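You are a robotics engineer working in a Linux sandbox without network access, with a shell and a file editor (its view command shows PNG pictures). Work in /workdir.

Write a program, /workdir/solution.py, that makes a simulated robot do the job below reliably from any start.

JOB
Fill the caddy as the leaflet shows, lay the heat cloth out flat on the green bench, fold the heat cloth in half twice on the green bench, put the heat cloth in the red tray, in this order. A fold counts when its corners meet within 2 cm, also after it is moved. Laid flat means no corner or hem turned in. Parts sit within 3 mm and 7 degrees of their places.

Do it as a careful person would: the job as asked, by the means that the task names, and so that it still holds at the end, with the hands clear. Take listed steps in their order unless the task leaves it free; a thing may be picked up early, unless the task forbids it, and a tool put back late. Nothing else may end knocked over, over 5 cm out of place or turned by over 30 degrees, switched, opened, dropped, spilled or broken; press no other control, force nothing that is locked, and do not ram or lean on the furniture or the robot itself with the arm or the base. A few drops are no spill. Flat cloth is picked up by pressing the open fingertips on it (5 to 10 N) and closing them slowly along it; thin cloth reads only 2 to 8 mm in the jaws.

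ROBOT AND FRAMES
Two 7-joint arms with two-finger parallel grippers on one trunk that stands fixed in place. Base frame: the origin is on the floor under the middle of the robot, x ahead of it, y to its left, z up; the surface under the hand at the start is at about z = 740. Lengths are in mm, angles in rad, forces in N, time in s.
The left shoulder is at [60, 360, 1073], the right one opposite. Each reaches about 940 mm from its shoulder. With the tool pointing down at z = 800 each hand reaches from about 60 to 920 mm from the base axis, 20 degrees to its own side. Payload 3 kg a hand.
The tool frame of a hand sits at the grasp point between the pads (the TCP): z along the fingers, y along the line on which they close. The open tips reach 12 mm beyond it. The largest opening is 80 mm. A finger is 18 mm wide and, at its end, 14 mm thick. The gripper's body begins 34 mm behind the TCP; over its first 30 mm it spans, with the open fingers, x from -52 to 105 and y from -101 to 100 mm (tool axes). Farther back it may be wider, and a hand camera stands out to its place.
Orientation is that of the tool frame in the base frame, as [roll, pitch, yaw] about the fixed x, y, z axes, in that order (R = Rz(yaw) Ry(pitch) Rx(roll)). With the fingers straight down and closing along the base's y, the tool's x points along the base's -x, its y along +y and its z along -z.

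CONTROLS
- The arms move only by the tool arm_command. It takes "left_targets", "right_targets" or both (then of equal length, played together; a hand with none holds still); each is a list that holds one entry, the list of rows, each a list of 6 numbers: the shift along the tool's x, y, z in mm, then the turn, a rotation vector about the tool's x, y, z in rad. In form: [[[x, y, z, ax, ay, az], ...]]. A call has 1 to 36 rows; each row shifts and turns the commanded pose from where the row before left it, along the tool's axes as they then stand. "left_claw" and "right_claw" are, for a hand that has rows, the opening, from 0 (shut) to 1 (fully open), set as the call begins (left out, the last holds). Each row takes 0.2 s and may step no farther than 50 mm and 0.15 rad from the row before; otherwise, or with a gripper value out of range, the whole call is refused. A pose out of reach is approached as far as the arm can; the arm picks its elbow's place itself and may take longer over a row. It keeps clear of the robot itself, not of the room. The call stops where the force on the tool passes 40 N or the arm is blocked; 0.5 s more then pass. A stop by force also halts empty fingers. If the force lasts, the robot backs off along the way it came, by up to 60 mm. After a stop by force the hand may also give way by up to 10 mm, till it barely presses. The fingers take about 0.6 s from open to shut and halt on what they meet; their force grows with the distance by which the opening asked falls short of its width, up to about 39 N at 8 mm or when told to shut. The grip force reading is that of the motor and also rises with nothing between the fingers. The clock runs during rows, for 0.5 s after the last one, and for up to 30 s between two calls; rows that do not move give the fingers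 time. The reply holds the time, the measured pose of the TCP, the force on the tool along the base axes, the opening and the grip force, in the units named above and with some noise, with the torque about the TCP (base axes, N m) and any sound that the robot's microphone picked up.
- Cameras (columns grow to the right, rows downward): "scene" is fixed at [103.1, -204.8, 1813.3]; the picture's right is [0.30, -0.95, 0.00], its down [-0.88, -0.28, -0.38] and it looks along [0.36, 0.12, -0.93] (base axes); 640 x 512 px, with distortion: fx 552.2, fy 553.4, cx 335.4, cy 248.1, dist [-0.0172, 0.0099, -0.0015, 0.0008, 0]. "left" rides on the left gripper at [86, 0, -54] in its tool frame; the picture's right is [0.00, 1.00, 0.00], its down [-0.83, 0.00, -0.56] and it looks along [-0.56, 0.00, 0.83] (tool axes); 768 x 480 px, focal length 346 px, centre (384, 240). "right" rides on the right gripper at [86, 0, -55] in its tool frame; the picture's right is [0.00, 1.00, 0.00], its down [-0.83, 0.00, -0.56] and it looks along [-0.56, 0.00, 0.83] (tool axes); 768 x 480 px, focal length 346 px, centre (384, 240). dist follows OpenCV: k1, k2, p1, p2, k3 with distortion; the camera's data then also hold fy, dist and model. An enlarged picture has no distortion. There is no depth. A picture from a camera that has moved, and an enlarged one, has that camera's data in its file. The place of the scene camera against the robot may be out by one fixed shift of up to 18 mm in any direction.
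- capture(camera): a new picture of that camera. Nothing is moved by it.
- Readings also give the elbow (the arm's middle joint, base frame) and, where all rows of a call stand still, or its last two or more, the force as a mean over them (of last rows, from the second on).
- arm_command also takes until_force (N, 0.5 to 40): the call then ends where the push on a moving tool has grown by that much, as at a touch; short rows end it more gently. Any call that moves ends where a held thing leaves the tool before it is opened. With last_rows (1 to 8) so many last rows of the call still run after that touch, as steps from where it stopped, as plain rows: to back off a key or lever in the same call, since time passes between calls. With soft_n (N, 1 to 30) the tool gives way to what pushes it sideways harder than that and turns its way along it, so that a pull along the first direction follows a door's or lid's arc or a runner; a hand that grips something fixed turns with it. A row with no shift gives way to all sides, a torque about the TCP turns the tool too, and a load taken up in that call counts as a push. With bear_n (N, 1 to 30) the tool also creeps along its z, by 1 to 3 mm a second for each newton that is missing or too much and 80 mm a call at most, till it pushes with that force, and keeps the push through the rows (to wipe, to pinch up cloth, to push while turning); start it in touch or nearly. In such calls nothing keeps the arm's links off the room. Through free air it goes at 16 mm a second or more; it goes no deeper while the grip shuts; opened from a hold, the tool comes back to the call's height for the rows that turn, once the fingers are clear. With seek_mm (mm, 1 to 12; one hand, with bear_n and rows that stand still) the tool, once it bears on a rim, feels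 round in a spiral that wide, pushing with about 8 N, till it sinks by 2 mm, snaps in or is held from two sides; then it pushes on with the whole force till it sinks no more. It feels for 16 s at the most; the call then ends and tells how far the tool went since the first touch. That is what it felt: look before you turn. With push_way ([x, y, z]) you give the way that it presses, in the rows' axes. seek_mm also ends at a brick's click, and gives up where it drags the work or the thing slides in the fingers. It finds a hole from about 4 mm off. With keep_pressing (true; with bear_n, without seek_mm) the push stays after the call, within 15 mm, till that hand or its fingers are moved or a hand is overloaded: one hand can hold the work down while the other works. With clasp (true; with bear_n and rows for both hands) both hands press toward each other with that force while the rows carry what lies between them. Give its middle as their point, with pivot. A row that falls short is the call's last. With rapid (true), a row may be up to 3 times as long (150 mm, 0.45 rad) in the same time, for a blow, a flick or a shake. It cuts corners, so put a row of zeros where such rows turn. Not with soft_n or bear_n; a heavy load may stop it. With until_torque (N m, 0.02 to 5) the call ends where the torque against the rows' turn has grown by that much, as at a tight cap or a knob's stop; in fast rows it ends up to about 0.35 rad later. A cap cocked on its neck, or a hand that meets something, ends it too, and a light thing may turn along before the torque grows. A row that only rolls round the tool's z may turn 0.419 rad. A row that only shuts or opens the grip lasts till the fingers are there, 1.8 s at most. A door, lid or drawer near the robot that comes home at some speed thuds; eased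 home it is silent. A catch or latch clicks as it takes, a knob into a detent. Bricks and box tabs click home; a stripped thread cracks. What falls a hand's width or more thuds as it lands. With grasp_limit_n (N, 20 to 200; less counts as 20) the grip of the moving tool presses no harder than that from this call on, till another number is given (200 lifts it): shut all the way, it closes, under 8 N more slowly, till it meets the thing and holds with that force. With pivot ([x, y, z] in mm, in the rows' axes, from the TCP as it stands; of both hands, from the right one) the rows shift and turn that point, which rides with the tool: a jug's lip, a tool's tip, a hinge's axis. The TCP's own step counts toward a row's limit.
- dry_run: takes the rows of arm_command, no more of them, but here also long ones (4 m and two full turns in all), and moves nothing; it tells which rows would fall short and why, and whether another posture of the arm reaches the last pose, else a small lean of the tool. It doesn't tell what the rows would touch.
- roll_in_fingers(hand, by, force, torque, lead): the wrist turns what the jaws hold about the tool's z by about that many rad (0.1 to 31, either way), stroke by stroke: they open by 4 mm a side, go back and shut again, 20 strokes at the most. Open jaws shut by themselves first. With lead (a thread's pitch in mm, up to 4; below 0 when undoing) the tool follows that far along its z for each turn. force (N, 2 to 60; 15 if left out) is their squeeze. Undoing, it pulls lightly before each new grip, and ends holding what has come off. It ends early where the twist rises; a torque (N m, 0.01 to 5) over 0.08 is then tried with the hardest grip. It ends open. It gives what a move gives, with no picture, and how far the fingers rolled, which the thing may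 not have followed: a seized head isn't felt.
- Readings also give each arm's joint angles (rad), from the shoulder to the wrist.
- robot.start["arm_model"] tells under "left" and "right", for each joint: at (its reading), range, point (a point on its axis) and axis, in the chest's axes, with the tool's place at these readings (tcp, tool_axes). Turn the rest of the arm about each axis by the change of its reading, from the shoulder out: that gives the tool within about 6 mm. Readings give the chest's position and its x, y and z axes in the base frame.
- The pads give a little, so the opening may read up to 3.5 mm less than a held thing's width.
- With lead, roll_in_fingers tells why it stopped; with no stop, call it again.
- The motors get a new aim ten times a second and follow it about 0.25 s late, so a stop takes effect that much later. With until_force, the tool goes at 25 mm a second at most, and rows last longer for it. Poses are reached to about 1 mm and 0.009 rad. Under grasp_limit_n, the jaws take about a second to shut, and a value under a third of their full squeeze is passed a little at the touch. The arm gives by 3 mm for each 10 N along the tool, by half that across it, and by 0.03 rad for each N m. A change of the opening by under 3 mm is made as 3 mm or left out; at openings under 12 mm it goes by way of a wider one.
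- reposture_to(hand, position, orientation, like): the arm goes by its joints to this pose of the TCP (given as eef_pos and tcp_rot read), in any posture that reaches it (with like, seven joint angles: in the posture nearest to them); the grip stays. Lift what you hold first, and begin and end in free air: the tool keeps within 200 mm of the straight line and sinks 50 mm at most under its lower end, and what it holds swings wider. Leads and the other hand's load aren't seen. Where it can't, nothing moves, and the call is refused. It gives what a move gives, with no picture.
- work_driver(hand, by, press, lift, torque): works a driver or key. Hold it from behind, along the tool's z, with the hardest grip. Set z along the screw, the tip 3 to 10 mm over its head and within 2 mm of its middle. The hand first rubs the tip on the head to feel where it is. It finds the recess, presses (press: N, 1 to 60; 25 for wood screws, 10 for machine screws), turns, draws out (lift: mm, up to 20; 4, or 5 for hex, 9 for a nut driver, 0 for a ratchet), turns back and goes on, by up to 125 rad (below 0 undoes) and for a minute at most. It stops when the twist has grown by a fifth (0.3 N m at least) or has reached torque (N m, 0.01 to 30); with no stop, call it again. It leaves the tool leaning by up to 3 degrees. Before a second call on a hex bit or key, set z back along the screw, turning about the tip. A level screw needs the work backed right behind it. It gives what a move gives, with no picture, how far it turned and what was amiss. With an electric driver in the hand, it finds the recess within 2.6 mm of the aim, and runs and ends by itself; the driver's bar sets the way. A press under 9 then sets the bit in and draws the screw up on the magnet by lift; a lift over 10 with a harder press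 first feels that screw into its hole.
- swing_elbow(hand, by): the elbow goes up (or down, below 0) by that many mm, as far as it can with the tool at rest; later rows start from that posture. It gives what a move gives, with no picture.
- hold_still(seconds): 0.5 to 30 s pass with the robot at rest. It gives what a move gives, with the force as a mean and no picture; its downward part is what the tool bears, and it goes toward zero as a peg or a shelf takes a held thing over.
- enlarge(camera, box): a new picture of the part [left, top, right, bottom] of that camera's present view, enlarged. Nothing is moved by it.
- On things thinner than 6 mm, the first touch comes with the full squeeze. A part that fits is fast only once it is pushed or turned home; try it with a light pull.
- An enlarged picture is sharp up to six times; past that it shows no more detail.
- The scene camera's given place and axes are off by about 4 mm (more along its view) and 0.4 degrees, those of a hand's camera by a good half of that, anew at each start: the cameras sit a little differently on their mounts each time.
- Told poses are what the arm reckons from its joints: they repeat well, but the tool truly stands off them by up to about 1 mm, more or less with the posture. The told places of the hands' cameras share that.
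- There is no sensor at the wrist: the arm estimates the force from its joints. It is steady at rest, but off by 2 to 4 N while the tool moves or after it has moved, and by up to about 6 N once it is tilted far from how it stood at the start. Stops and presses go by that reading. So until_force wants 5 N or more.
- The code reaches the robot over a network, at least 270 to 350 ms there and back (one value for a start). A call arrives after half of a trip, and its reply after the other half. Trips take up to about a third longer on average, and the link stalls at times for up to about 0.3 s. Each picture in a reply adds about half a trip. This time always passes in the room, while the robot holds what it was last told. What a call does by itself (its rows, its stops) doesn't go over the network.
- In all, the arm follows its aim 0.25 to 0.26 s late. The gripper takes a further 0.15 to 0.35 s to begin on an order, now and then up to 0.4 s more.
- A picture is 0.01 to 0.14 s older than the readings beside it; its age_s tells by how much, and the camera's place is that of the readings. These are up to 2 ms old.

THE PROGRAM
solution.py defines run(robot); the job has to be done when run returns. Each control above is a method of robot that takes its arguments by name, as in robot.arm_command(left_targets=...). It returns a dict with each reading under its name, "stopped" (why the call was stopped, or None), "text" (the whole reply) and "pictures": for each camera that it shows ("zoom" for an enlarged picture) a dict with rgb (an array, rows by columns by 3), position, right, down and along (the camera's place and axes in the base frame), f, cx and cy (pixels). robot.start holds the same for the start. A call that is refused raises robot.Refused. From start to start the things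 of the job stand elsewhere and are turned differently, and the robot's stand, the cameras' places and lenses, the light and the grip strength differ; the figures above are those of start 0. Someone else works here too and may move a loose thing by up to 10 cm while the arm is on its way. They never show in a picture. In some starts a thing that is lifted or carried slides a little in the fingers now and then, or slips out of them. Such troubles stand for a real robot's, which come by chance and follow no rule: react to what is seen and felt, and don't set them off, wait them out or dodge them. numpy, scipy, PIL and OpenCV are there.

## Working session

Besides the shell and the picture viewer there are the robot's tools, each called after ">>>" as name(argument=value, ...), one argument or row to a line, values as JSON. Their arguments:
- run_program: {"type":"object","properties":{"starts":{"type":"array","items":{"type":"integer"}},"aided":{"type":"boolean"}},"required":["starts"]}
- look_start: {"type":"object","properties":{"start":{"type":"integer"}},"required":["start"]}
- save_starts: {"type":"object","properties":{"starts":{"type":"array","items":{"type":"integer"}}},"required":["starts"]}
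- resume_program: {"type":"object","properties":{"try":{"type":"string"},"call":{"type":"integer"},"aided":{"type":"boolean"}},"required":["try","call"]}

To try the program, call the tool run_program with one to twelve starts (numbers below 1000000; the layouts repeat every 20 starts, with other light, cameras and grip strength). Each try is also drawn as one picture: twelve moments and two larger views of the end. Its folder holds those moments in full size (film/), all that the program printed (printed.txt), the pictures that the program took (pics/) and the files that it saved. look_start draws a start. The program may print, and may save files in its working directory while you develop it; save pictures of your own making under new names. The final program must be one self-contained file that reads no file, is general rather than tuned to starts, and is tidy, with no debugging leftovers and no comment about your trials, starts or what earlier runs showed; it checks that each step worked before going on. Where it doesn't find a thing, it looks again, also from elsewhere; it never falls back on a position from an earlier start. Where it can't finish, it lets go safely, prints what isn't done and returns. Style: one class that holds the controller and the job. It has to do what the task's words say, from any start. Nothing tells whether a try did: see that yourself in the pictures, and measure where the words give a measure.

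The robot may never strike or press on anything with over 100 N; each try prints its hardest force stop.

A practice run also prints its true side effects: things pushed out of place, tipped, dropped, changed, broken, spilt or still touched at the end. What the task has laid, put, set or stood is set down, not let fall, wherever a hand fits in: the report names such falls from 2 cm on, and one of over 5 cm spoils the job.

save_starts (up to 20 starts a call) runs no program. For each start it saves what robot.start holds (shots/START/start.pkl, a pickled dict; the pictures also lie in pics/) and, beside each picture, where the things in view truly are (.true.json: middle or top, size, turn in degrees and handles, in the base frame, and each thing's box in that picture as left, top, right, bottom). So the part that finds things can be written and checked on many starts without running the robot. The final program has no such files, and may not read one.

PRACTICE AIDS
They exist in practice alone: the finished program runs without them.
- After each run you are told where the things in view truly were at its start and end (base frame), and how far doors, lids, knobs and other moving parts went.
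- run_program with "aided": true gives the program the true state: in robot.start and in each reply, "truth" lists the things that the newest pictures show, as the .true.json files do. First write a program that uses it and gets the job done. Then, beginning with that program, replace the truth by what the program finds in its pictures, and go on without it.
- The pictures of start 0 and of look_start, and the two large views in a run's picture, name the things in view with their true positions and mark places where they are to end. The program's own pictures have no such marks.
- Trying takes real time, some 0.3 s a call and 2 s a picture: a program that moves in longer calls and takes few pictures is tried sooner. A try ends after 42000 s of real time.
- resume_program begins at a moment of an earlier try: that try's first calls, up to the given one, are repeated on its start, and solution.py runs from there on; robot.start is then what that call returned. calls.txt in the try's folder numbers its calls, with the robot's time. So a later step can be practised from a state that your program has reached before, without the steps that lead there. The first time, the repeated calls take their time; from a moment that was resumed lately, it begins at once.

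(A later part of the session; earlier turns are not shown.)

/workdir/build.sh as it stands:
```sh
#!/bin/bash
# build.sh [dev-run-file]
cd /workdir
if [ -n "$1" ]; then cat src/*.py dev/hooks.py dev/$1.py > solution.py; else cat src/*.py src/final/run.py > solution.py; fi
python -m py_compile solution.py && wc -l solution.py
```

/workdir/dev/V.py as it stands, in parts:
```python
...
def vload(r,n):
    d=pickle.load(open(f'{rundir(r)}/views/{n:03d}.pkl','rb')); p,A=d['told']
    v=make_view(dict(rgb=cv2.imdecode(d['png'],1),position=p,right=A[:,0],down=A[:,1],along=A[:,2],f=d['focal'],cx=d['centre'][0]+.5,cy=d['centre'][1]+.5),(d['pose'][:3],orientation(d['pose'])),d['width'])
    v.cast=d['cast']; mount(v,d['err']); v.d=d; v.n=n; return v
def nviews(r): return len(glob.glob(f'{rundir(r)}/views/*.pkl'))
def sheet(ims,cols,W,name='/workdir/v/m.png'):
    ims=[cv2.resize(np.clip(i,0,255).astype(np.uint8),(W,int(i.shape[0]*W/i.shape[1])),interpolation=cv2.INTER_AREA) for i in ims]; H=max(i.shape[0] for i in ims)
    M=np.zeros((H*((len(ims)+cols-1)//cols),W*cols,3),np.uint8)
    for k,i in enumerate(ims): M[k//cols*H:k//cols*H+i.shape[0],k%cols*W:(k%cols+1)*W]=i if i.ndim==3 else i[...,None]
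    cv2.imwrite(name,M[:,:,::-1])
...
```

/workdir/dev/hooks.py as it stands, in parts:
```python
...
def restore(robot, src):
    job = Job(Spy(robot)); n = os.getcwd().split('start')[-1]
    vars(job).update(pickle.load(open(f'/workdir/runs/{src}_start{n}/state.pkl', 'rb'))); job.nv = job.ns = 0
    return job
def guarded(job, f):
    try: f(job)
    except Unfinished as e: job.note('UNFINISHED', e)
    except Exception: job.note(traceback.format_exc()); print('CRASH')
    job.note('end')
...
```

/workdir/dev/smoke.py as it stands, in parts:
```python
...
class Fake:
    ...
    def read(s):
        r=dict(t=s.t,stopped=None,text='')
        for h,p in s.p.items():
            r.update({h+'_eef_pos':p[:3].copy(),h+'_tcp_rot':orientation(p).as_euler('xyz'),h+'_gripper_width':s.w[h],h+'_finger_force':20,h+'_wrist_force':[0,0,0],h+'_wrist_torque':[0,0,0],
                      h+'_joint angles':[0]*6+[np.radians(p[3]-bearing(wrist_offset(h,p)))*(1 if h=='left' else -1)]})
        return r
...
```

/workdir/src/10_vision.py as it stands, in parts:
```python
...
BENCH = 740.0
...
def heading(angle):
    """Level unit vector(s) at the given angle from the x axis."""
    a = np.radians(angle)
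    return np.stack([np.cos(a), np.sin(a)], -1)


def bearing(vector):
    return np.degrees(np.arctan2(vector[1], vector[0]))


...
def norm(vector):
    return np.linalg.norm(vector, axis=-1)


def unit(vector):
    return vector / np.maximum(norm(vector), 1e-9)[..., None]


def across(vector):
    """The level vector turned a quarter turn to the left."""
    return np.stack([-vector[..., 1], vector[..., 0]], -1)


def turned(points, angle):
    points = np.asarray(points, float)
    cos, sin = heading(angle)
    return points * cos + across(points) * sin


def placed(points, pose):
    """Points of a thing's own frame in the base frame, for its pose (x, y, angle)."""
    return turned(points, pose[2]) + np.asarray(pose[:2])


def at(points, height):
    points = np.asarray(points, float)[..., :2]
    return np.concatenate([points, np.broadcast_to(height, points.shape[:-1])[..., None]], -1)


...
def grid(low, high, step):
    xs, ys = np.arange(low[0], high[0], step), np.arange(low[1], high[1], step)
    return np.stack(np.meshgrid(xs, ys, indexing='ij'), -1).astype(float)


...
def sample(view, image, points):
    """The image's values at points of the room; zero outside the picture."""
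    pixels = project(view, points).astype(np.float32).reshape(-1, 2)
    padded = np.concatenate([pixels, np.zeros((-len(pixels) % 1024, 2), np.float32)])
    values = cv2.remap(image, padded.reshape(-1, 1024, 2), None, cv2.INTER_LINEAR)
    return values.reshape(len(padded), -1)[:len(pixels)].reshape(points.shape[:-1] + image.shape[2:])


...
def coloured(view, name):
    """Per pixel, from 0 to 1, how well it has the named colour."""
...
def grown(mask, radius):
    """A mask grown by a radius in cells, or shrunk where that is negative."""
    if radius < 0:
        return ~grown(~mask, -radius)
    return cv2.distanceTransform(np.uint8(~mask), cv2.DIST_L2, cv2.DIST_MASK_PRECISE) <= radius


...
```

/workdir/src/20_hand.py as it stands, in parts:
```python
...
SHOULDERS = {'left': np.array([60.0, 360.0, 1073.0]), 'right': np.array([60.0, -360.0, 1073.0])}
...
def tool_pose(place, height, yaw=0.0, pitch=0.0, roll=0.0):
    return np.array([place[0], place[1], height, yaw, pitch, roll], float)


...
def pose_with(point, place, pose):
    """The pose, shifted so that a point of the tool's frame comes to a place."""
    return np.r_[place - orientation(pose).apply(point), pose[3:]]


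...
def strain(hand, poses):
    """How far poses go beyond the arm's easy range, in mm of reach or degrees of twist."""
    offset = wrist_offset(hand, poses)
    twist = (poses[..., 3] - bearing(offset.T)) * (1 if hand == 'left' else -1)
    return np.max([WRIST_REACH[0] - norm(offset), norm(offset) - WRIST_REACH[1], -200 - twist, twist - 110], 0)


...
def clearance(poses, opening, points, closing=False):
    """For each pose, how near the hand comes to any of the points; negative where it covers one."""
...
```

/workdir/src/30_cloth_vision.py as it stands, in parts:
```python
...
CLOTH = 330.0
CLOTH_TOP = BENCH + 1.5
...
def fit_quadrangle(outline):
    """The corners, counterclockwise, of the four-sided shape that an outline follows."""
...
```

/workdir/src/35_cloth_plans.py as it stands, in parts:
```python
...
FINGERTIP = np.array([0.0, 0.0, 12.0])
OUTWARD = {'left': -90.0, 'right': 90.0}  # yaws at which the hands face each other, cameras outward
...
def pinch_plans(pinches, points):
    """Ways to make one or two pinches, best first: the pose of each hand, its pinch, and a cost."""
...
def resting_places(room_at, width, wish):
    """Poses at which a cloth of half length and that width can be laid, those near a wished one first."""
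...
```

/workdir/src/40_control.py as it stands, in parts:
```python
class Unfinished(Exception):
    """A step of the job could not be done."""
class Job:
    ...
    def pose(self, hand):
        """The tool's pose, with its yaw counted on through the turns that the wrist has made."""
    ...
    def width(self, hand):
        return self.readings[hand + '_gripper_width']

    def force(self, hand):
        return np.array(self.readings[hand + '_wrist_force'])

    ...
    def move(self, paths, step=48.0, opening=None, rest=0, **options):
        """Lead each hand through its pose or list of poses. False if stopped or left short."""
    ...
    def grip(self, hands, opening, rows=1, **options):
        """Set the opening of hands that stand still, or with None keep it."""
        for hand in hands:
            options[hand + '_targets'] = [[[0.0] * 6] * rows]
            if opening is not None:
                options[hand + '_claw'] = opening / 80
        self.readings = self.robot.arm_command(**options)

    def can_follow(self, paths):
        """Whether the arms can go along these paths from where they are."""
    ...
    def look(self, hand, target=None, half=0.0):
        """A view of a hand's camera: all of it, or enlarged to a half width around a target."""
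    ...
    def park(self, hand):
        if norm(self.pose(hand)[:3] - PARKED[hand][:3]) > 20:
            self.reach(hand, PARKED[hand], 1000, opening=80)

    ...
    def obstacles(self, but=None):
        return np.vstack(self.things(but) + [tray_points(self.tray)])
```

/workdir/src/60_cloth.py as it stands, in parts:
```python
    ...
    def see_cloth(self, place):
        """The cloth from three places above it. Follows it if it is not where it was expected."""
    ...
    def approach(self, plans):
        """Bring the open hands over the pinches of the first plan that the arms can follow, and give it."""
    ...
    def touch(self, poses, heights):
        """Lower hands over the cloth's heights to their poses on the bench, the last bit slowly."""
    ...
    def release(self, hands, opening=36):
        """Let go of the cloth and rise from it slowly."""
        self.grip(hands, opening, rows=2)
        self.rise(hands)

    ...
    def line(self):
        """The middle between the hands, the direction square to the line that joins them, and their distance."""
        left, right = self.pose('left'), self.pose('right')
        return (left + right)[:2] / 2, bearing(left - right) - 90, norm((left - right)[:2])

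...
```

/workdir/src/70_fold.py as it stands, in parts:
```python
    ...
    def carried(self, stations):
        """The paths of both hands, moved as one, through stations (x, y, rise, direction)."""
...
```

View /workdir/v/m.png

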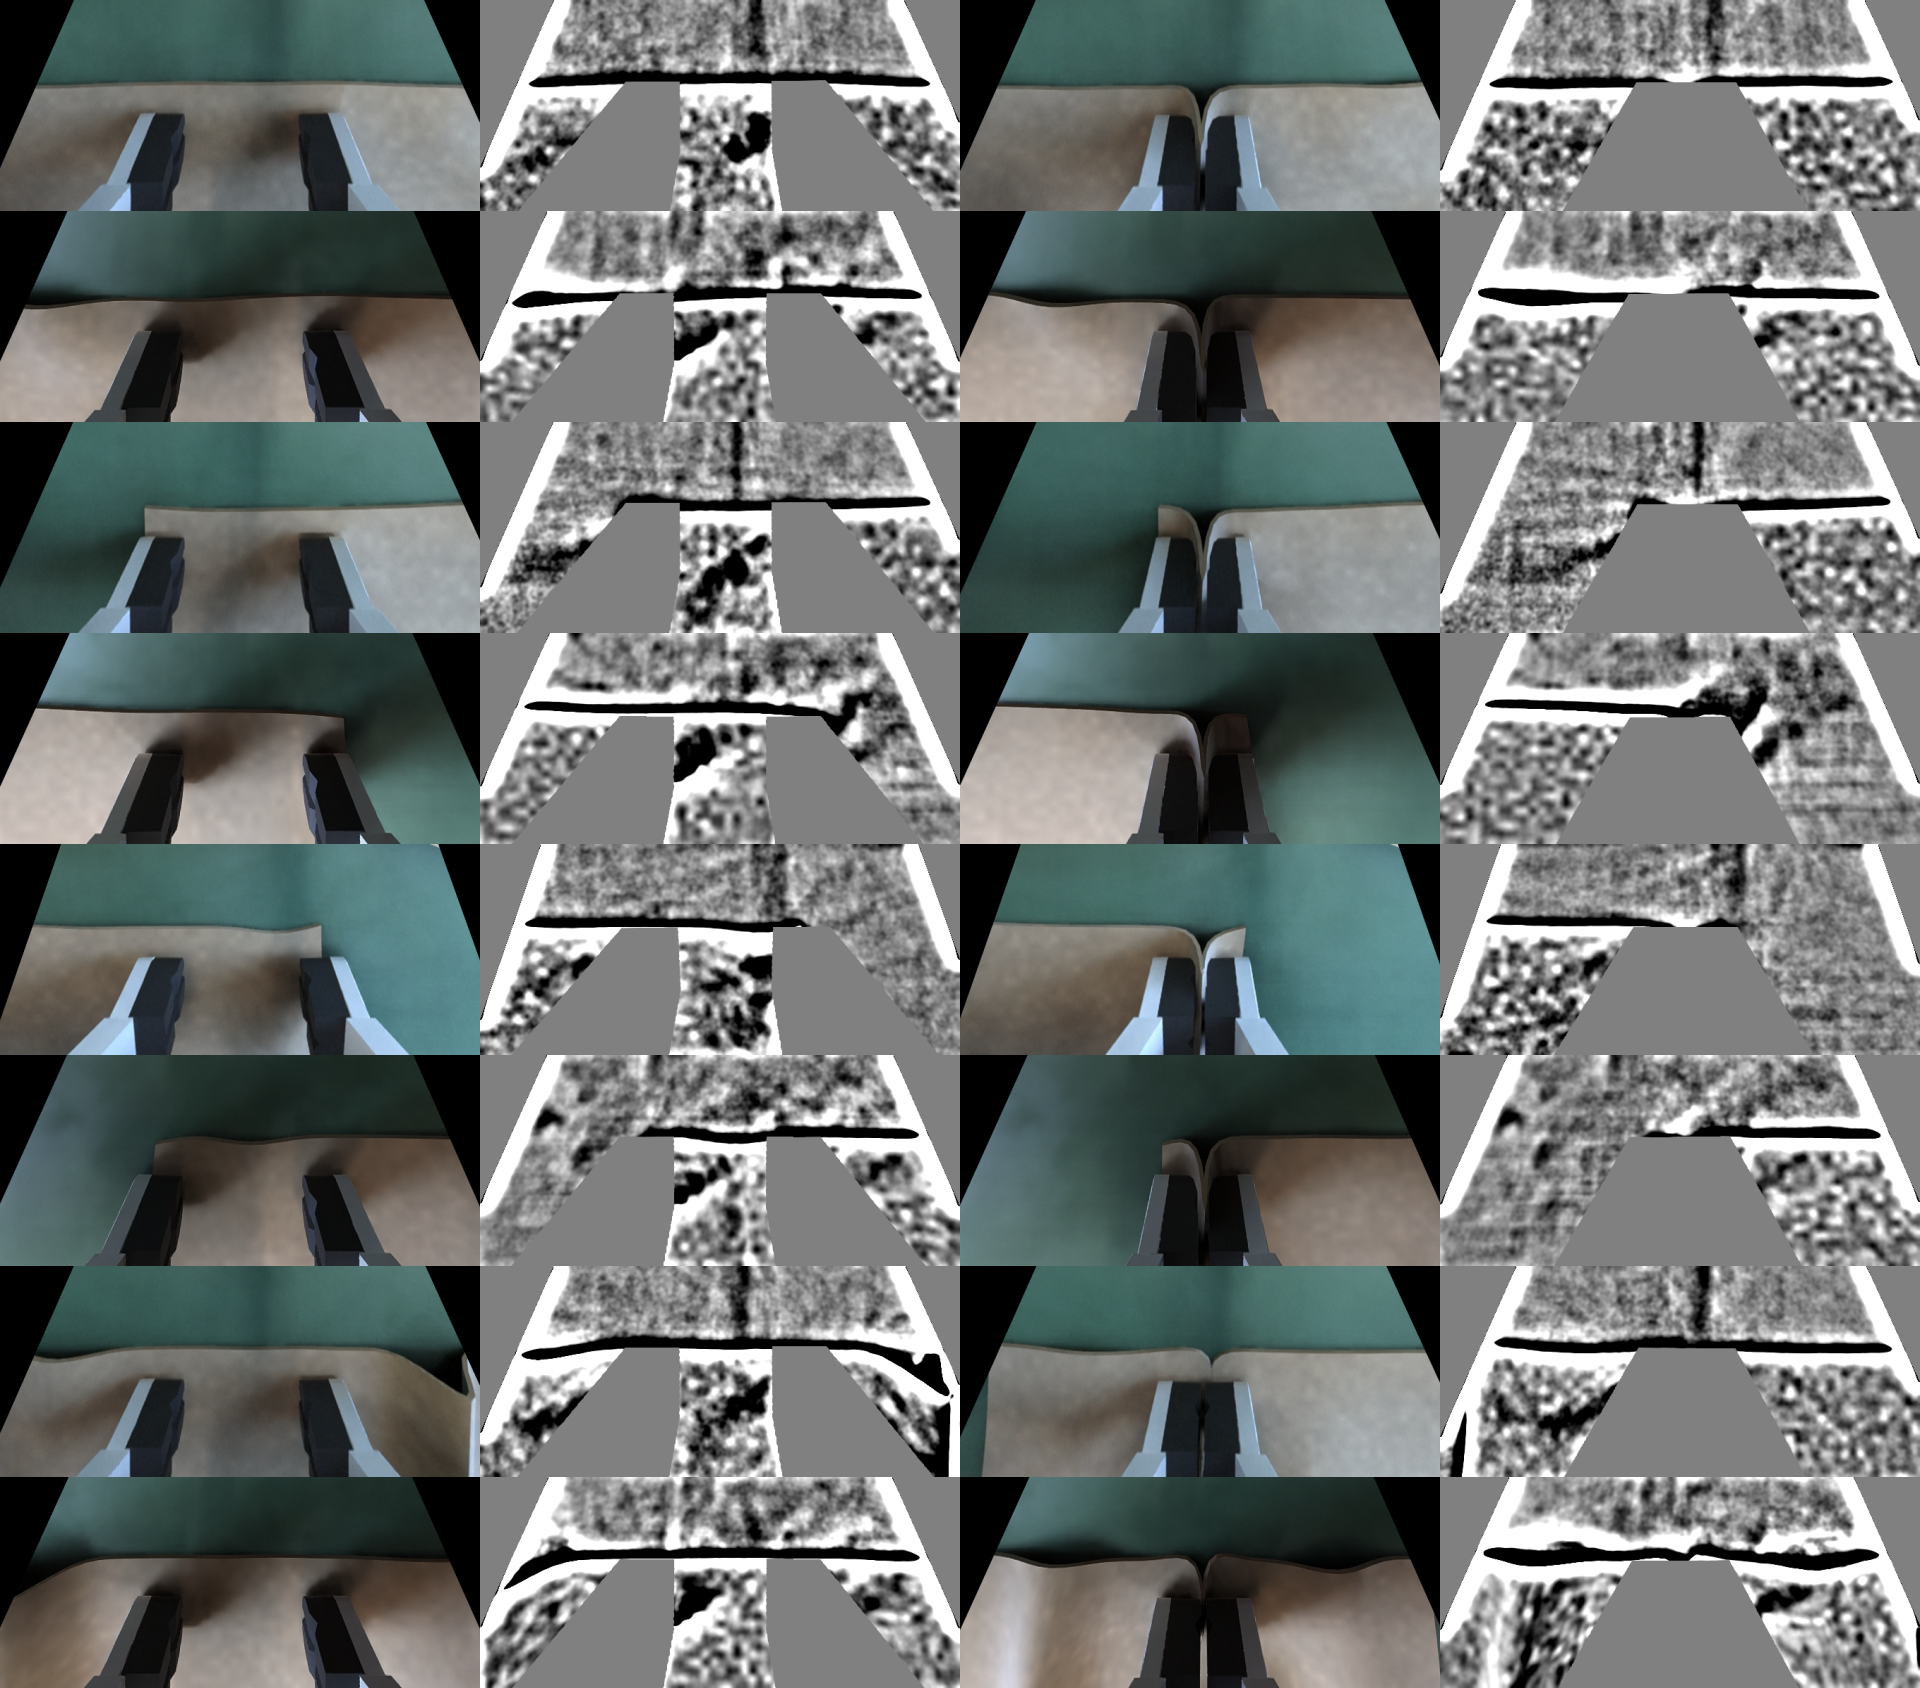

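```bash
cd /workdir && cat > dev/tslip.py <<'EOF'
exec(open('/workdir/dev/V.py').read().split("if __name__")[0])
def drawn_in(before, after, pose):
    cells = grid((-12, -90), (26, 90), 0.5)
    points = at(placed(cells, pose[[0, 1, 3]]), CLOTH_TOP)
    maps = []
    for view in (before, after):
        grey = sample(view, np.log(view.rgb.mean(-1) + 10), points)
        usable = np.float32(grown(sample(view, view.free * coloured(view, 'cloth'), points) > 0.5, -3))
        def smooth(image, width):
            return cv2.GaussianBlur(image * usable, (0, 0), width) / (cv2.GaussianBlur(usable, (0, 0), width) + 1e-3)
        grain = smooth(grey, 1.0) - smooth(grey, 3.5)
        maps.append((usable * grain / np.sqrt(smooth(grain ** 2, 5) + 1e-6), usable))
    out = []
    for side in (-1, 1):
        near = (cells[..., 1] * side > 15) & (cells[..., 1] * side < 55)
        sc = []
        for shift in range(-30, 100):
            best = 0
            for dx in range(-6, 7):
                g, u = (np.roll(m, (dx, -side * shift), (0, 1)) for m in maps[0])
                best = max(best, (g * maps[1][0] * near).sum() / np.sqrt((u * maps[1][1] * near).sum() + 300))
            sc.append(best)
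        sc = np.array(sc); i = sc.argmax(); rest = np.r_[sc[:max(i - 5, 0)], sc[i + 6:]].max()
        out.append(((i - 30) / 2, round(float(sc[i])), round(float(rest))))
    return out
if __name__ == '__main__':
  r=sys.argv[1]
  for k in range(0,nviews(r),4):
    for j in (2,1):
        a,b=vload(r,k+j),vload(r,k+j+2)
        print(a.d['hand'],a.d['width'],b.d['width'],drawn_in(a,b,a.d['pose']))
EOF
python dev/tslip.py 047_start116
```

```text
right 40.1 2.9 [(np.float64(20.0), 21, 8), (np.float64(20.0), 35, 12)]
left 39.9 2.9 [(np.float64(20.5), 33, 8), (np.float64(18.5), 30, 9)]
right 39.9 2.9 [(np.float64(16.0), 32, 10), (np.float64(-15.0), 0, 0)]
left 40.1 3.1 [(np.float64(-15.0), 0, 0), (np.float64(17.0), 29, 9)]
right 40.1 3.1 [(np.float64(-15.0), 0, 0), (np.float64(19.5), 32, 11)]
left 39.9 3.1 [(np.float64(19.0), 33, 12), (np.float64(-15.0), 0, 0)]
right 40.1 2.1 [(np.float64(23.5), 11, 8), (np.float64(16.5), 17, 15)]
left 40.3 1.9 [(np.float64(22.0), 19, 11), (np.float64(13.5), 9, 8)]
right 40.1 5.2 [(np.float64(20.0), 15, 10), (np.float64(21.5), 13, 11)]
left 39.9 2.3 [(np.float64(29.0), 11, 9), (np.float64(34.0), 8, 8)]
right 32.3 4.2 [(np.float64(17.5), 11, 11), (np.float64(11.5), 22, 13)]
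left 32.3 2.1 [(np.float64(16.0), 21, 13), (np.float64(22.0), 9, 6)]
right 32.3 3.6 [(np.float64(13.5), 22, 9), (np.float64(14.0), 20, 12)]
left 32.1 4.0 [(np.float64(12.5), 16, 11), (np.float64(12.0), 19, 9)]
right 39.5 2.1 [(np.float64(29.5), 9, 6), (np.float64(14.5), 13, 11)]
left 40.1 0.0 [(np.float64(20.5), 13, 10), (np.float64(27.0), 13, 8)]
right 40.5 5.0 [(np.float64(24.0), 5, 4), (np.float64(22.5), 16, 15)]
left 39.9 3.6 [(np.float64(18.0), 31, 13), (np.float64(19.0), 13, 6)]
```

```bash
cd /workdir
cat > dev/run_mid.py <<'EOF'
exec(open('/workdir/dev/tslip.py').read().split('ims=[]')[0].split('\n',1)[1].split("if __name__")[0])
def C4(job):
    t = [t for t in job.robot.capture(camera='scene')['truth'] if 'own_corners' in t]
    return np.array(t[0]['own_corners'])
def mid_plans(cloth, layers, points, P, crease):
    corners = fit_quadrangle(cloth.outline)
    middles = (corners + np.roll(corners, -1, 0)) / 2
    plans = []
    for ends in (middles[::2], middles[1::2]):
        if layers == 1 or norm(ends[1] - ends[0]) < 0.75 * CLOTH:
            pinches = []
            for end, other in (ends, ends[::-1]):
                kind = 'one' if layers == 1 else 'spine' if (end - other) @ heading(crease) > 0 else 'open'
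                inset, w, pitch = P[kind]
                pinches.append(Record(place=end + unit(other - end) * inset, along=bearing(other - end), opening=w, roll=0.0, kind=kind, pitch=pitch))
            plans += pinch_plans(pinches, points)
    for plan in plans:
        ahead = unit(across(plan.poses['right'] - plan.poses['left']))
        for h, p in plan.pinches.items():
            if p.pitch is not None:
                plan.poses[h] = pose_with(FINGERTIP, at(p.place, BENCH + 7 * abs(np.sin(np.radians(p.pitch)))), tool_pose(p.place, 0, plan.poses[h][3], p.pitch))
        plan.poses = {hand: pose - np.r_[ahead * P['lead'][layers - 1], 0, 0, 0, 0] for hand, pose in plan.poses.items()}
    return sorted(plans, key=lambda plan: plan.cost)
def close(job, hand): return job.look(hand, at(job.pose(hand), BENCH), 52)
def mfold(job, cloth, layers, P, wish, crease=0):
    H = list(SHOULDERS)
    plan = job.approach(mid_plans(cloth, layers, job.obstacles(), P, crease))
    job.show(cloth, plan, f'FOLD {layers}')
    job.touch({h: p + (0, 0, 0.5 * layers, 0, 0, 0) for h, p in plan.poses.items()}, dict.fromkeys(H, 4 * layers))
    F = P['F'][layers - 1]
    job.grip(H, None, rows=3, bear_n=F)
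    job.note('pressed', [(h, job.pose(h)[2:].round(1), job.force(h)[2]) for h in H])
    before = {h: close(job, h) for h in H}; poses = {h: job.pose(h) for h in H}; c0 = C4(job)
    job.grip(H, 0, rows=2, bear_n=F)
    middle, angle, span = job.line()
    job.note('pinched', [(h, plan.pinches[h].kind, job.pose(h)[2].round(1), job.width(h), drawn_in(before[h], close(job, h), poses[h])) for h in H])
    job.note('corners moved', turned((C4(job) - c0)[:, :2], -angle).round().tolist(), 'from', turned(c0[:, :2] - middle, -angle).round().tolist())
    job.move({h: job.pose(h) + (0, 0, 12, 0, 0, 0) for h in H}, step=6, opening=0, rest=3)
    job.note('lifted', [job.width(h) for h in H]); [close(job, h) for h in H]
    for place in resting_places(job.free_room, CLOTH / layers, np.array(wish)):
        stations = [(*middle, 184, angle)] + [(*placed((65 - run, 0), place), rise - 12, place[2]) for run, rise in ((220, 196), (220, 171), (20, 8), (0, 4))]
        paths = job.carried(stations)
        if all(strain(hand, path).max() < 0 and clearance(path[2:], 40, job.obstacles()).min() > 8 for hand, path in paths.items()) and job.can_follow(paths): break
    else: raise Unfinished('no place')
    job.note('to', place)
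    def rel(tag):
        c = C4(job); m, a, _ = job.line()
        job.note(tag, [job.width(h) for h in H], np.c_[turned(c[:, :2] - m, -a), c[:, 2] - 741].astype(int).tolist(), sorted(round(float(norm(a - b))) for a, b in combinations(c, 2))[:2 if layers == 1 else 6])
    for part, step, rest in ((slice(0, 1), 22, 0), (slice(1, 3), 30, 4), (slice(3, 5), 35, 0)):
        job.move({hand: path[part] for hand, path in paths.items()}, step=step, rest=rest)
        if rest: rel('hanging'); [job.look(h) for h in H]
    job.release(H, 30); rel('FOLDED')
    middle, angle, span = job.line()
    job.move({h: job.pose(h) + np.r_[unit(job.pose(h)[:2] - middle) * 60, 0, (OUTWARD[h] - job.pose(h)[3]) * 0.4, 0, 0] for h in H})
    for h in H: job.park(h)
    return place
def exp(job):
    P = eval(open('/workdir/dev/params.txt').read())
    job.note(P)
    cloth = job.see_cloth(job.square[:2])
    place = mfold(job, cloth, 1, P, (480, -60, 45))
    cloth = job.see_cloth(place[:2])
    place = mfold(job, cloth, 2, P, (480, -80, -30), place[2])
    cloth = job.see_cloth(place[:2]); job.show(cloth, None, 'END')
def run(robot):
    guarded(restore(robot, '043'), exp)
EOF
echo "dict(one=(15,40,None), spine=(28,50,0), open=(8,50,-16), lead=(7,8), F=(10,9))" > dev/params.txt
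./build.sh run_mid
```

```text
1975 solution.py
```

>>> resume_program(
  try="043_start116",
  call=186,
  aided=true,
)

```text
start 116: the program ran to its end; ended at 561 s after 81 calls; force stops 0; side effects: kit tray was pushed out of place; picture: runs/048_start116/film.png
truly, at the start (base frame, mm): wooden caddy middle [519.0, 327.0, 757.0], turned -82.0 degrees; green stringer tube middle [617.0, 415.0, 797.0], turned -101.0 degrees; red stringer tube middle [622.0, 293.0, 797.0], turned -71.0 degrees; blue stringer tube middle [617.0, 201.0, 797.0], turned -62.0 degrees; black stringer tube middle [615.0, 124.0, 797.0], turned -69.0 degrees; short candle middle [412.0, 466.0, 779.0], turned -113.0 degrees; short candle middle [356.0, 261.0, 779.0], turned -127.0 degrees; candle block middle [559.0, 172.0, 765.0], turned -37.0 degrees; glue bottle middle [445.0, 543.0, 784.0], turned 109.0 degrees; heat cloth middle [537.0, -24.0, 759.0], its own corners [[526.0, 71.0, 747.0], [455.0, -52.0, 741.0], [499.0, -168.0, 741.0], [672.0, 14.0, 741.0]], 30% lying open; green bench top [670.0, -7.0, 740.0], turned 90.0 degrees; kit tray top [540.0, -385.0, 744.0], turned -90.0 degrees; leaflet middle [829.0, 302.0, 873.0], turned -99.0 degrees; red tray middle [540.0, -385.0, 755.0], turned -90.0 degrees
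truly, at the end (base frame, mm): wooden caddy middle [519.0, 328.0, 757.0], turned -83.0 degrees; green stringer tube middle [556.0, 269.0, 805.0], turned -104.0 degrees; red stringer tube middle [539.0, 394.0, 805.0], turned -71.0 degrees; blue stringer tube middle [550.0, 311.0, 805.0], turned -63.0 degrees; black stringer tube middle [545.0, 352.0, 805.0], turned -62.0 degrees; short candle middle [490.0, 343.0, 787.0], turned -150.0 degrees; short candle middle [484.0, 384.0, 787.0], turned -128.0 degrees; candle block middle [493.0, 306.0, 773.0], turned -82.0 degrees; glue bottle middle [500.0, 264.0, 792.0], turned 107.0 degrees; heat cloth middle [520.0, -67.0, 746.0], its own corners [[420.0, -78.0, 744.0], [450.0, -79.0, 741.0], [400.0, -97.0, 741.0], [416.0, -131.0, 745.0]], 29% lying open; green bench top [670.0, -7.0, 740.0], turned 90.0 degrees; kit tray top [541.0, -470.0, 744.0], turned -90.0 degrees; red tray middle [541.0, -470.0, 755.0], turned -90.0 degrees
```

```bash
cd /workdir; cut -c1-250 runs/048_start116/log.txt | sed 's/np.float64//g'; C=5 W=380 python dev/V.py 048_start116 3:25
```

```text
[410] {'one': (15, 40, None), 'spine': (28, 50, 0), 'open': (8, 50, -16), 'lead': (7, 8), 'F': (10, 9)}
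[419] cloth (([ 548.85, -109.11]), (1.008752295684114))
[431] STEP 1 [[370.0, 50.0, 741.0], [400.0, -282.0, 741.0], [727.0, -261.0, 747.0], [702.0, 63.0, 741.0]] {'right': (([ 555., -259.,  752.,   95.,    0.,    0.]), 40), 'left': (([529.,  40., 752., -85.,   0.,   0.]), 40)}
[438] pressed [('left', ([753.7, -85.2,  -0.1,   0.1]), (10.6)), ('right', ([753.8,  94.9,  -0.1,  -0. ]), (9.4))]
[445] pinched [('left', 'one', (753.7), 1.9, [((21.0), 14, 12), ((13.0), 21, 7)]), ('right', 'one', (753.7), 2.1, [((11.5), 12, 8), ((19.5), 29, 11)])]
[445] corners moved [[25.0, 3.0], [17.0, 0.0], [-6.0, -2.0], [-10.0, 8.0]] from [[-158.0, 175.0], [-158.0, -158.0], [170.0, -166.0], [174.0, 159.0]]
[450] lifted [1.7, 2.1]
[450] to [590. -70.  45.]
[457] hanging [1.7, 2.1] [[-10, 181, 37], [-21, -140, 33], [2, -168, 0], [-10, 164, 0]] [41, 49]
[468] FOLDED [29.6, 30.0] [[-130, 182, 0], [-141, -149, 4], [-173, -164, 0], [-169, 168, 3]] [35, 41]
[488] cloth (([571.36, -83.25]), (0.5442062672176309))
[501] STEP 2 [[413.0, 12.0, 741.0], [641.0, -230.0, 745.0], [629.0, -263.0, 741.0], [396.0, -25.0, 744.0]] {'right': (([ 504., -132.,  753.,   42.,  -16.,    0.]), 50), 'left': (([ 610.,  -37.,  752., -138.,    0.,    0.]), 50)}
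[508] pressed [('left', ([ 754.3, -138.3,    0.1,    0.1]), (8.4)), ('right', ([755.6,  41.9, -16. ,   0. ]), (9.0))]
[516] pinched [('left', 'spine', (754.2), 4.0, [((23.5), 18, 9), ((17.5), 13, 12)]), ('right', 'open', (755.5), 3.6, [((17.5), 10, 10), ((24.0), 22, 13)])]
[516] corners moved [[21.0, -2.0], [-15.0, -3.0], [-15.0, -2.0], [26.0, -8.0]] from [[-168.0, -45.0], [164.0, -35.0], [181.0, -66.0], [-152.0, -82.0]]
[520] lifted [2.1, 2.9]
[520] to [530. -90. -30.]
[527] hanging [2.1, 2.9] [[-8, -46, 15], [16, -38, 17], [0, -68, 2], [-6, -90, 35]] [27, 27, 37, 40, 48, 60]
[540] FOLDED [30.2, 30.0] [[-164, -41, 3], [-137, -28, 0], [-173, -67, 0], [-142, -90, 4]] [28, 30, 38, 53, 53, 62]
[560] cloth (([517.1 , -75.59]), (0.29292929292929293))
[560] STEP 3 [[420.0, -78.0, 744.0], [450.0, -79.0, 741.0], [400.0, -97.0, 741.0], [416.0, -131.0, 745.0]] None
[560] end
```

View /workdir/v/m.png

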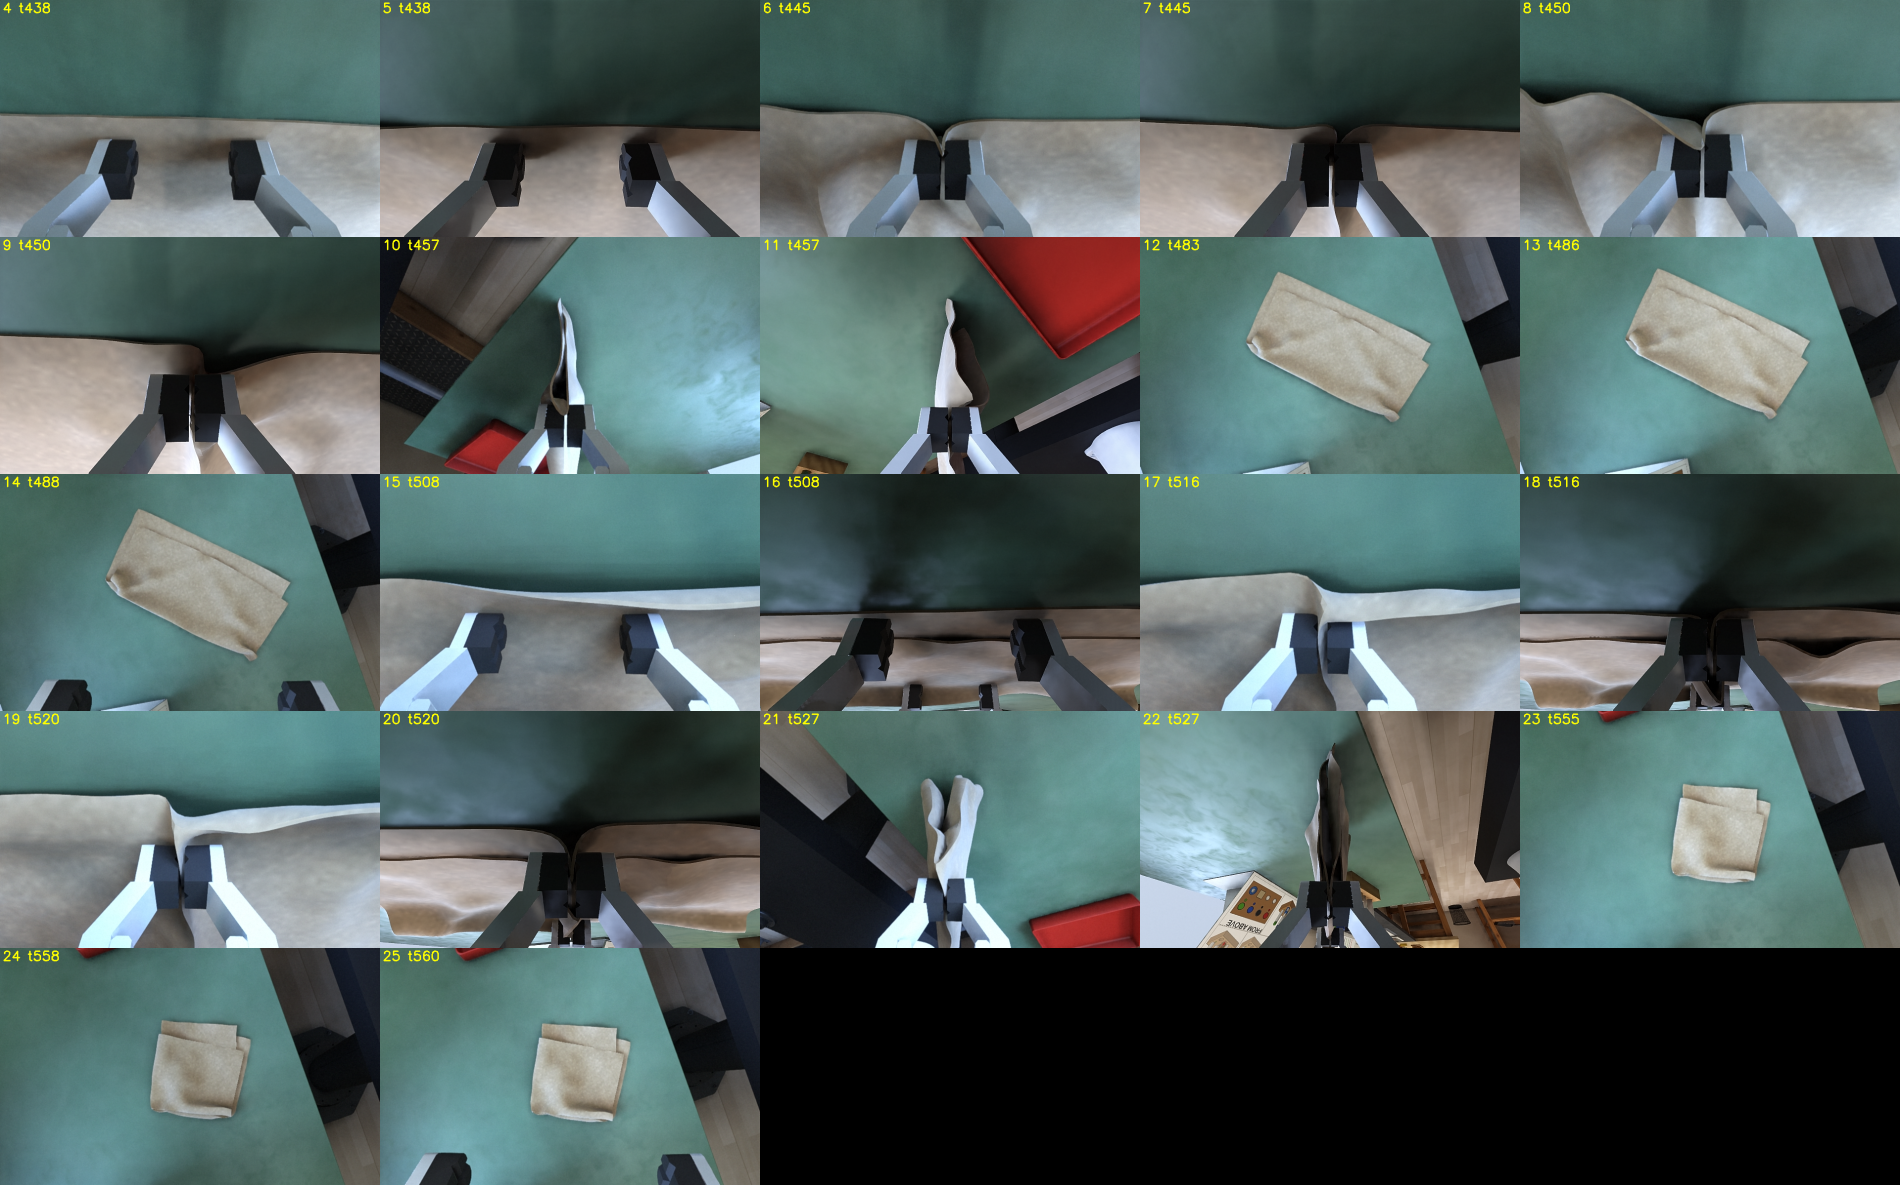

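```bash
cd /workdir && cat > /tmp/z.py <<'EOF'
exec(open('/workdir/dev/V.py').read().split("if __name__")[0])
ims=[]
for r,n in (('045_start116',11),('045_start116',9),('048_start116',8),('046_start116',13)):
    v=vload(r,n); im=v.rgb; im=np.clip((im/np.percentile(im,98))**0.8*255,0,255); ims.append(im); print(v.focal, v.position, v.d['pose'])
sheet(ims,2,900)
EOF
python /tmp/z.py
```

```text
722.2 [541.92 126.73 854.11] [543.7   41.4  799.4  -86.78  -0.34  -0.09]
523.2 [542.82 125.21 808.72] [544.5   39.7  754.   -87.24  -0.17   0.09]
511.1 [524.31 124.59 816.43] [528.6   39.5  761.3  -85.29   0.     0.21]
522.2 [ 721.2 -305.   812.4] [ 659.9  -247.1   758.3   136.91    0.11   -0.09]
```

View /workdir/v/m.png

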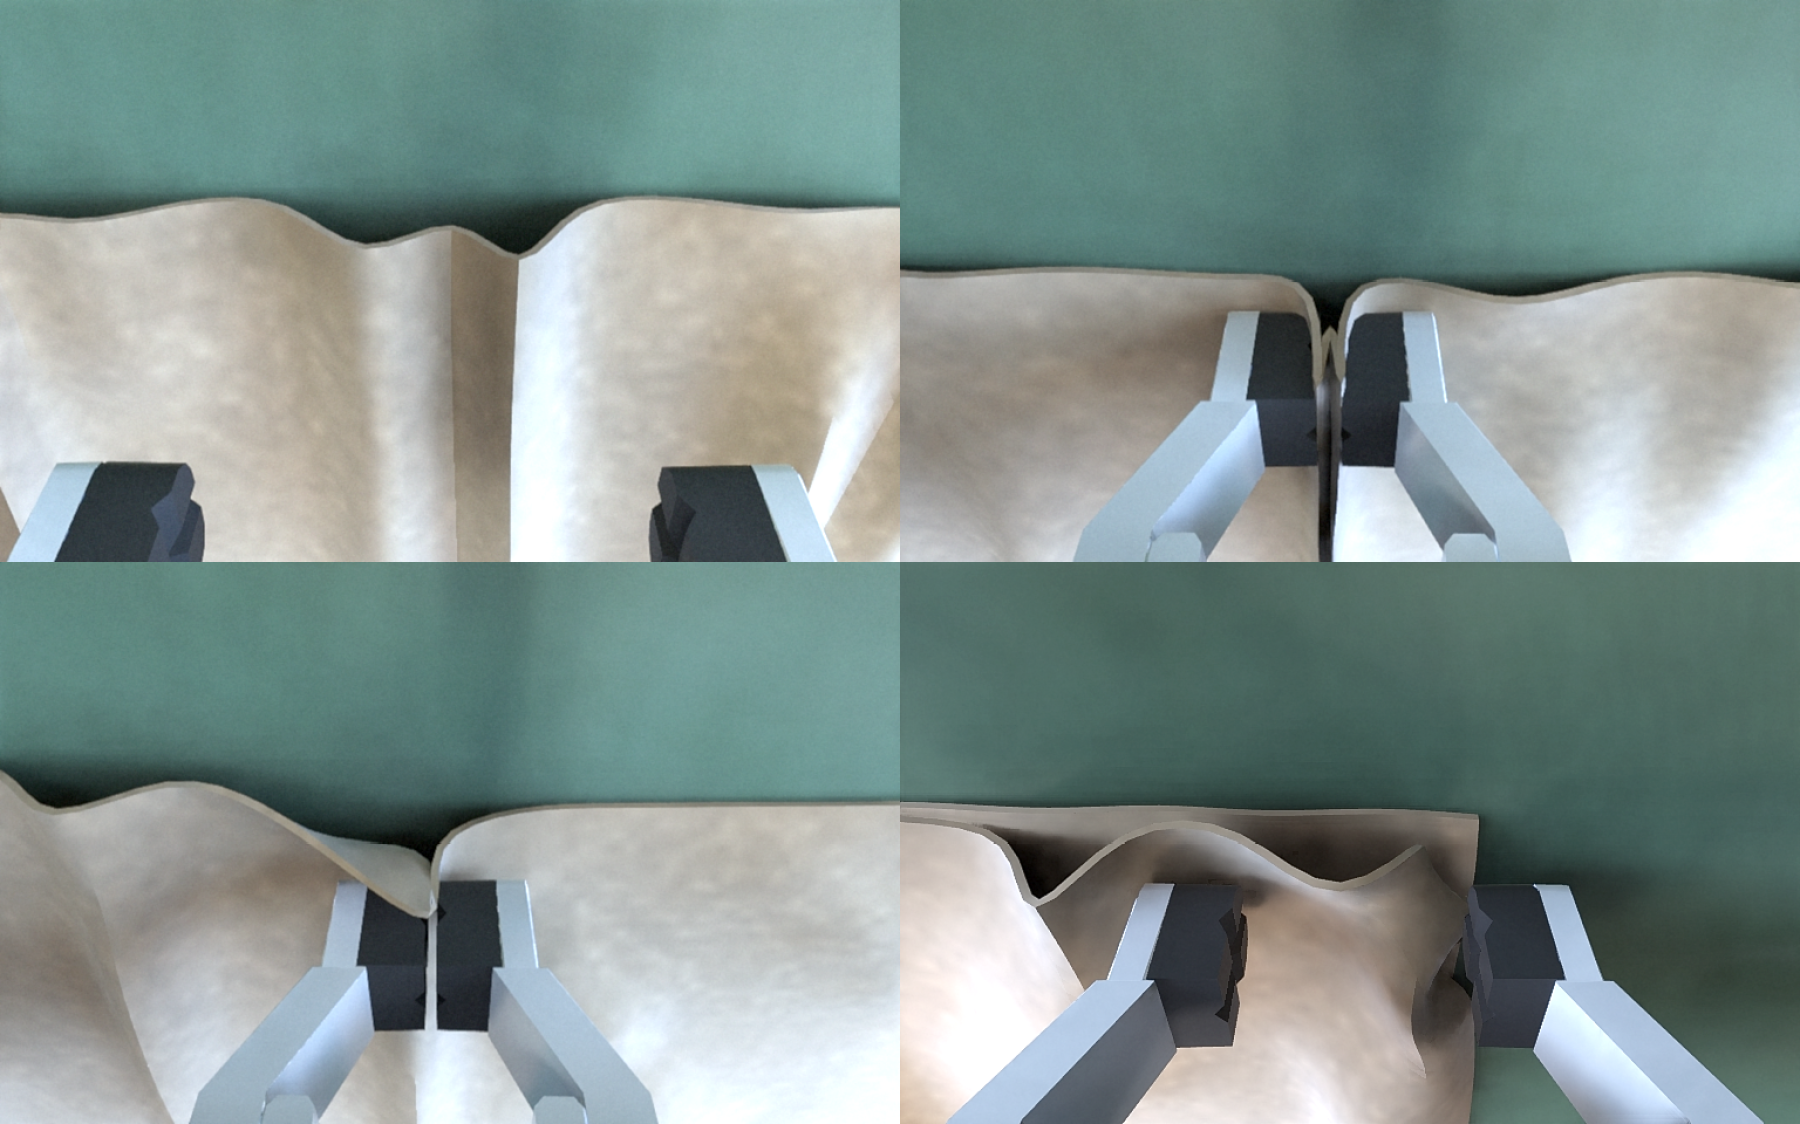

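```bash
cd /workdir
echo "dict(one=(15,34,None), spine=(24,36,0), open=(12,36,-8), lead=(0,0), F=(9,9))" > dev/params.txt
```

```text
(no output)
```

>>> resume_program(
  try="043_start116",
  call=186,
  aided=true,
)

```text
start 116: the program ran to its end; ended at 571 s after 93 calls; force stops 1, the hardest at 40 N; side effects: kit tray was pushed out of place; picture: runs/049_start116/film.png
truly, at the start (base frame, mm): wooden caddy middle [519.0, 327.0, 757.0], turned -82.0 degrees; green stringer tube middle [617.0, 415.0, 797.0], turned -101.0 degrees; red stringer tube middle [622.0, 293.0, 797.0], turned -71.0 degrees; blue stringer tube middle [617.0, 201.0, 797.0], turned -62.0 degrees; black stringer tube middle [615.0, 124.0, 797.0], turned -69.0 degrees; short candle middle [412.0, 466.0, 779.0], turned -113.0 degrees; short candle middle [356.0, 261.0, 779.0], turned -127.0 degrees; candle block middle [559.0, 172.0, 765.0], turned -37.0 degrees; glue bottle middle [445.0, 543.0, 784.0], turned 109.0 degrees; heat cloth middle [537.0, -24.0, 759.0], its own corners [[526.0, 71.0, 747.0], [455.0, -52.0, 741.0], [499.0, -168.0, 741.0], [672.0, 14.0, 741.0]], 30% lying open; green bench top [670.0, -7.0, 740.0], turned 90.0 degrees; kit tray top [540.0, -385.0, 744.0], turned -90.0 degrees; leaflet middle [829.0, 302.0, 873.0], turned -99.0 degrees; red tray middle [540.0, -385.0, 755.0], turned -90.0 degrees
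truly, at the end (base frame, mm): wooden caddy middle [519.0, 328.0, 757.0], turned -83.0 degrees; green stringer tube middle [556.0, 269.0, 805.0], turned -104.0 degrees; red stringer tube middle [539.0, 394.0, 805.0], turned -71.0 degrees; blue stringer tube middle [550.0, 311.0, 805.0], turned -63.0 degrees; black stringer tube middle [545.0, 352.0, 805.0], turned -62.0 degrees; short candle middle [490.0, 343.0, 787.0], turned -150.0 degrees; short candle middle [484.0, 384.0, 787.0], turned -128.0 degrees; candle block middle [493.0, 306.0, 773.0], turned -82.0 degrees; glue bottle middle [500.0, 264.0, 792.0], turned 107.0 degrees; heat cloth middle [629.0, -173.0, 748.0], its own corners [[423.0, -145.0, 741.0], [683.0, -253.0, 745.0], [783.0, -293.0, 742.0], [716.0, -77.0, 744.0]], 51% lying open; green bench top [670.0, -7.0, 740.0], turned 90.0 degrees; kit tray top [541.0, -470.0, 744.0], turned -90.0 degrees; red tray middle [541.0, -470.0, 755.0], turned -90.0 degrees
```

```bash
cd /workdir; cut -c1-250 runs/049_start116/log.txt | sed 's/np.float64//g' | grep -v "cloth (\|STEP"; C=4 W=400 python dev/V.py 049_start116 8 9 14 15 16 17 18 19 20 21 22 25
```

```text
[410] {'one': (15, 34, None), 'spine': (24, 36, 0), 'open': (12, 36, -8), 'lead': (0, 0), 'F': (9, 9)}
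[438] pressed [('left', ([754.1, -85.1,   0. ,   0.1]), (9.2)), ('right', ([753.8,  95.1,   0.2,  -0.1]), (9.2))]
[441] pinched [('left', 'one', (754.0), 0.0, [((17.0), 22, 10), ((16.0), 32, 8)]), ('right', 'one', (753.9), 2.1, [((41.5), 9, 8), ((16.0), 22, 7)])]
[441] corners moved [[18.0, -1.0], [16.0, -3.0], [-12.0, -6.0], [-14.0, 4.0]] from [[-165.0, 174.0], [-164.0, -159.0], [163.0, -166.0], [167.0, 158.0]]
[446] lifted [0.0, 1.9]
[446] to [590. -70.  45.]
[453] hanging [0.0, 1.9] [[-3, 110, 0], [20, -183, 23], [-52, -202, 38], [226, -93, 0]] [77, 226]
[463] FOLDED [30.0, 29.8] [[-236, 68, 0], [-129, -194, 4], [-87, -295, 1], [17, -88, 0]] [109, 181]
[514] pressed [('left', ([ 753.9, -110.6,   -0.3,    0.1]), (9.1)), ('right', ([753.3,  69.4,  -7.6,  -0. ]), (9.5))]
[517] grip ('stopped in row 1 (right hand): the force on the tool passed its limit at 40 N (the readings are from after the stop); the commanded pose is now the measured one', [('left', ([647.3, -90.2, 754.3]), ([0.7, 2.1, 1.3]), 16.2), ('right', ([ 
[517] pinched [('left', 'spine', (754.3), 16.2, [((7.0), 13, 10), ((6.5), 6, 4)]), ('right', 'open', (753.2), 0.0, [((27.0), 7, 7), ((15.0), 7, 6)])]
[517] corners moved [[-0.0, 6.0], [0.0, 0.0], [0.0, 0.0], [4.0, -2.0]] from [[-194.0, -51.0], [90.0, -59.0], [199.0, -61.0], [53.0, 117.0]]
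[521] lifted [0.0, 0.0]
[521] to [530. -90. -30.]
[529] hanging [0.0, 0.0] [[83, -92, 0], [366, -64, 4], [474, -49, 1], [309, 104, 3]] [109, 178, 226, 285, 301, 394]
[540] FOLDED [30.0, 30.0] [[-130, -101, 0], [148, -64, 4], [255, -48, 1], [88, 104, 3]] [108, 179, 226, 282, 301, 389]
[570] end
```

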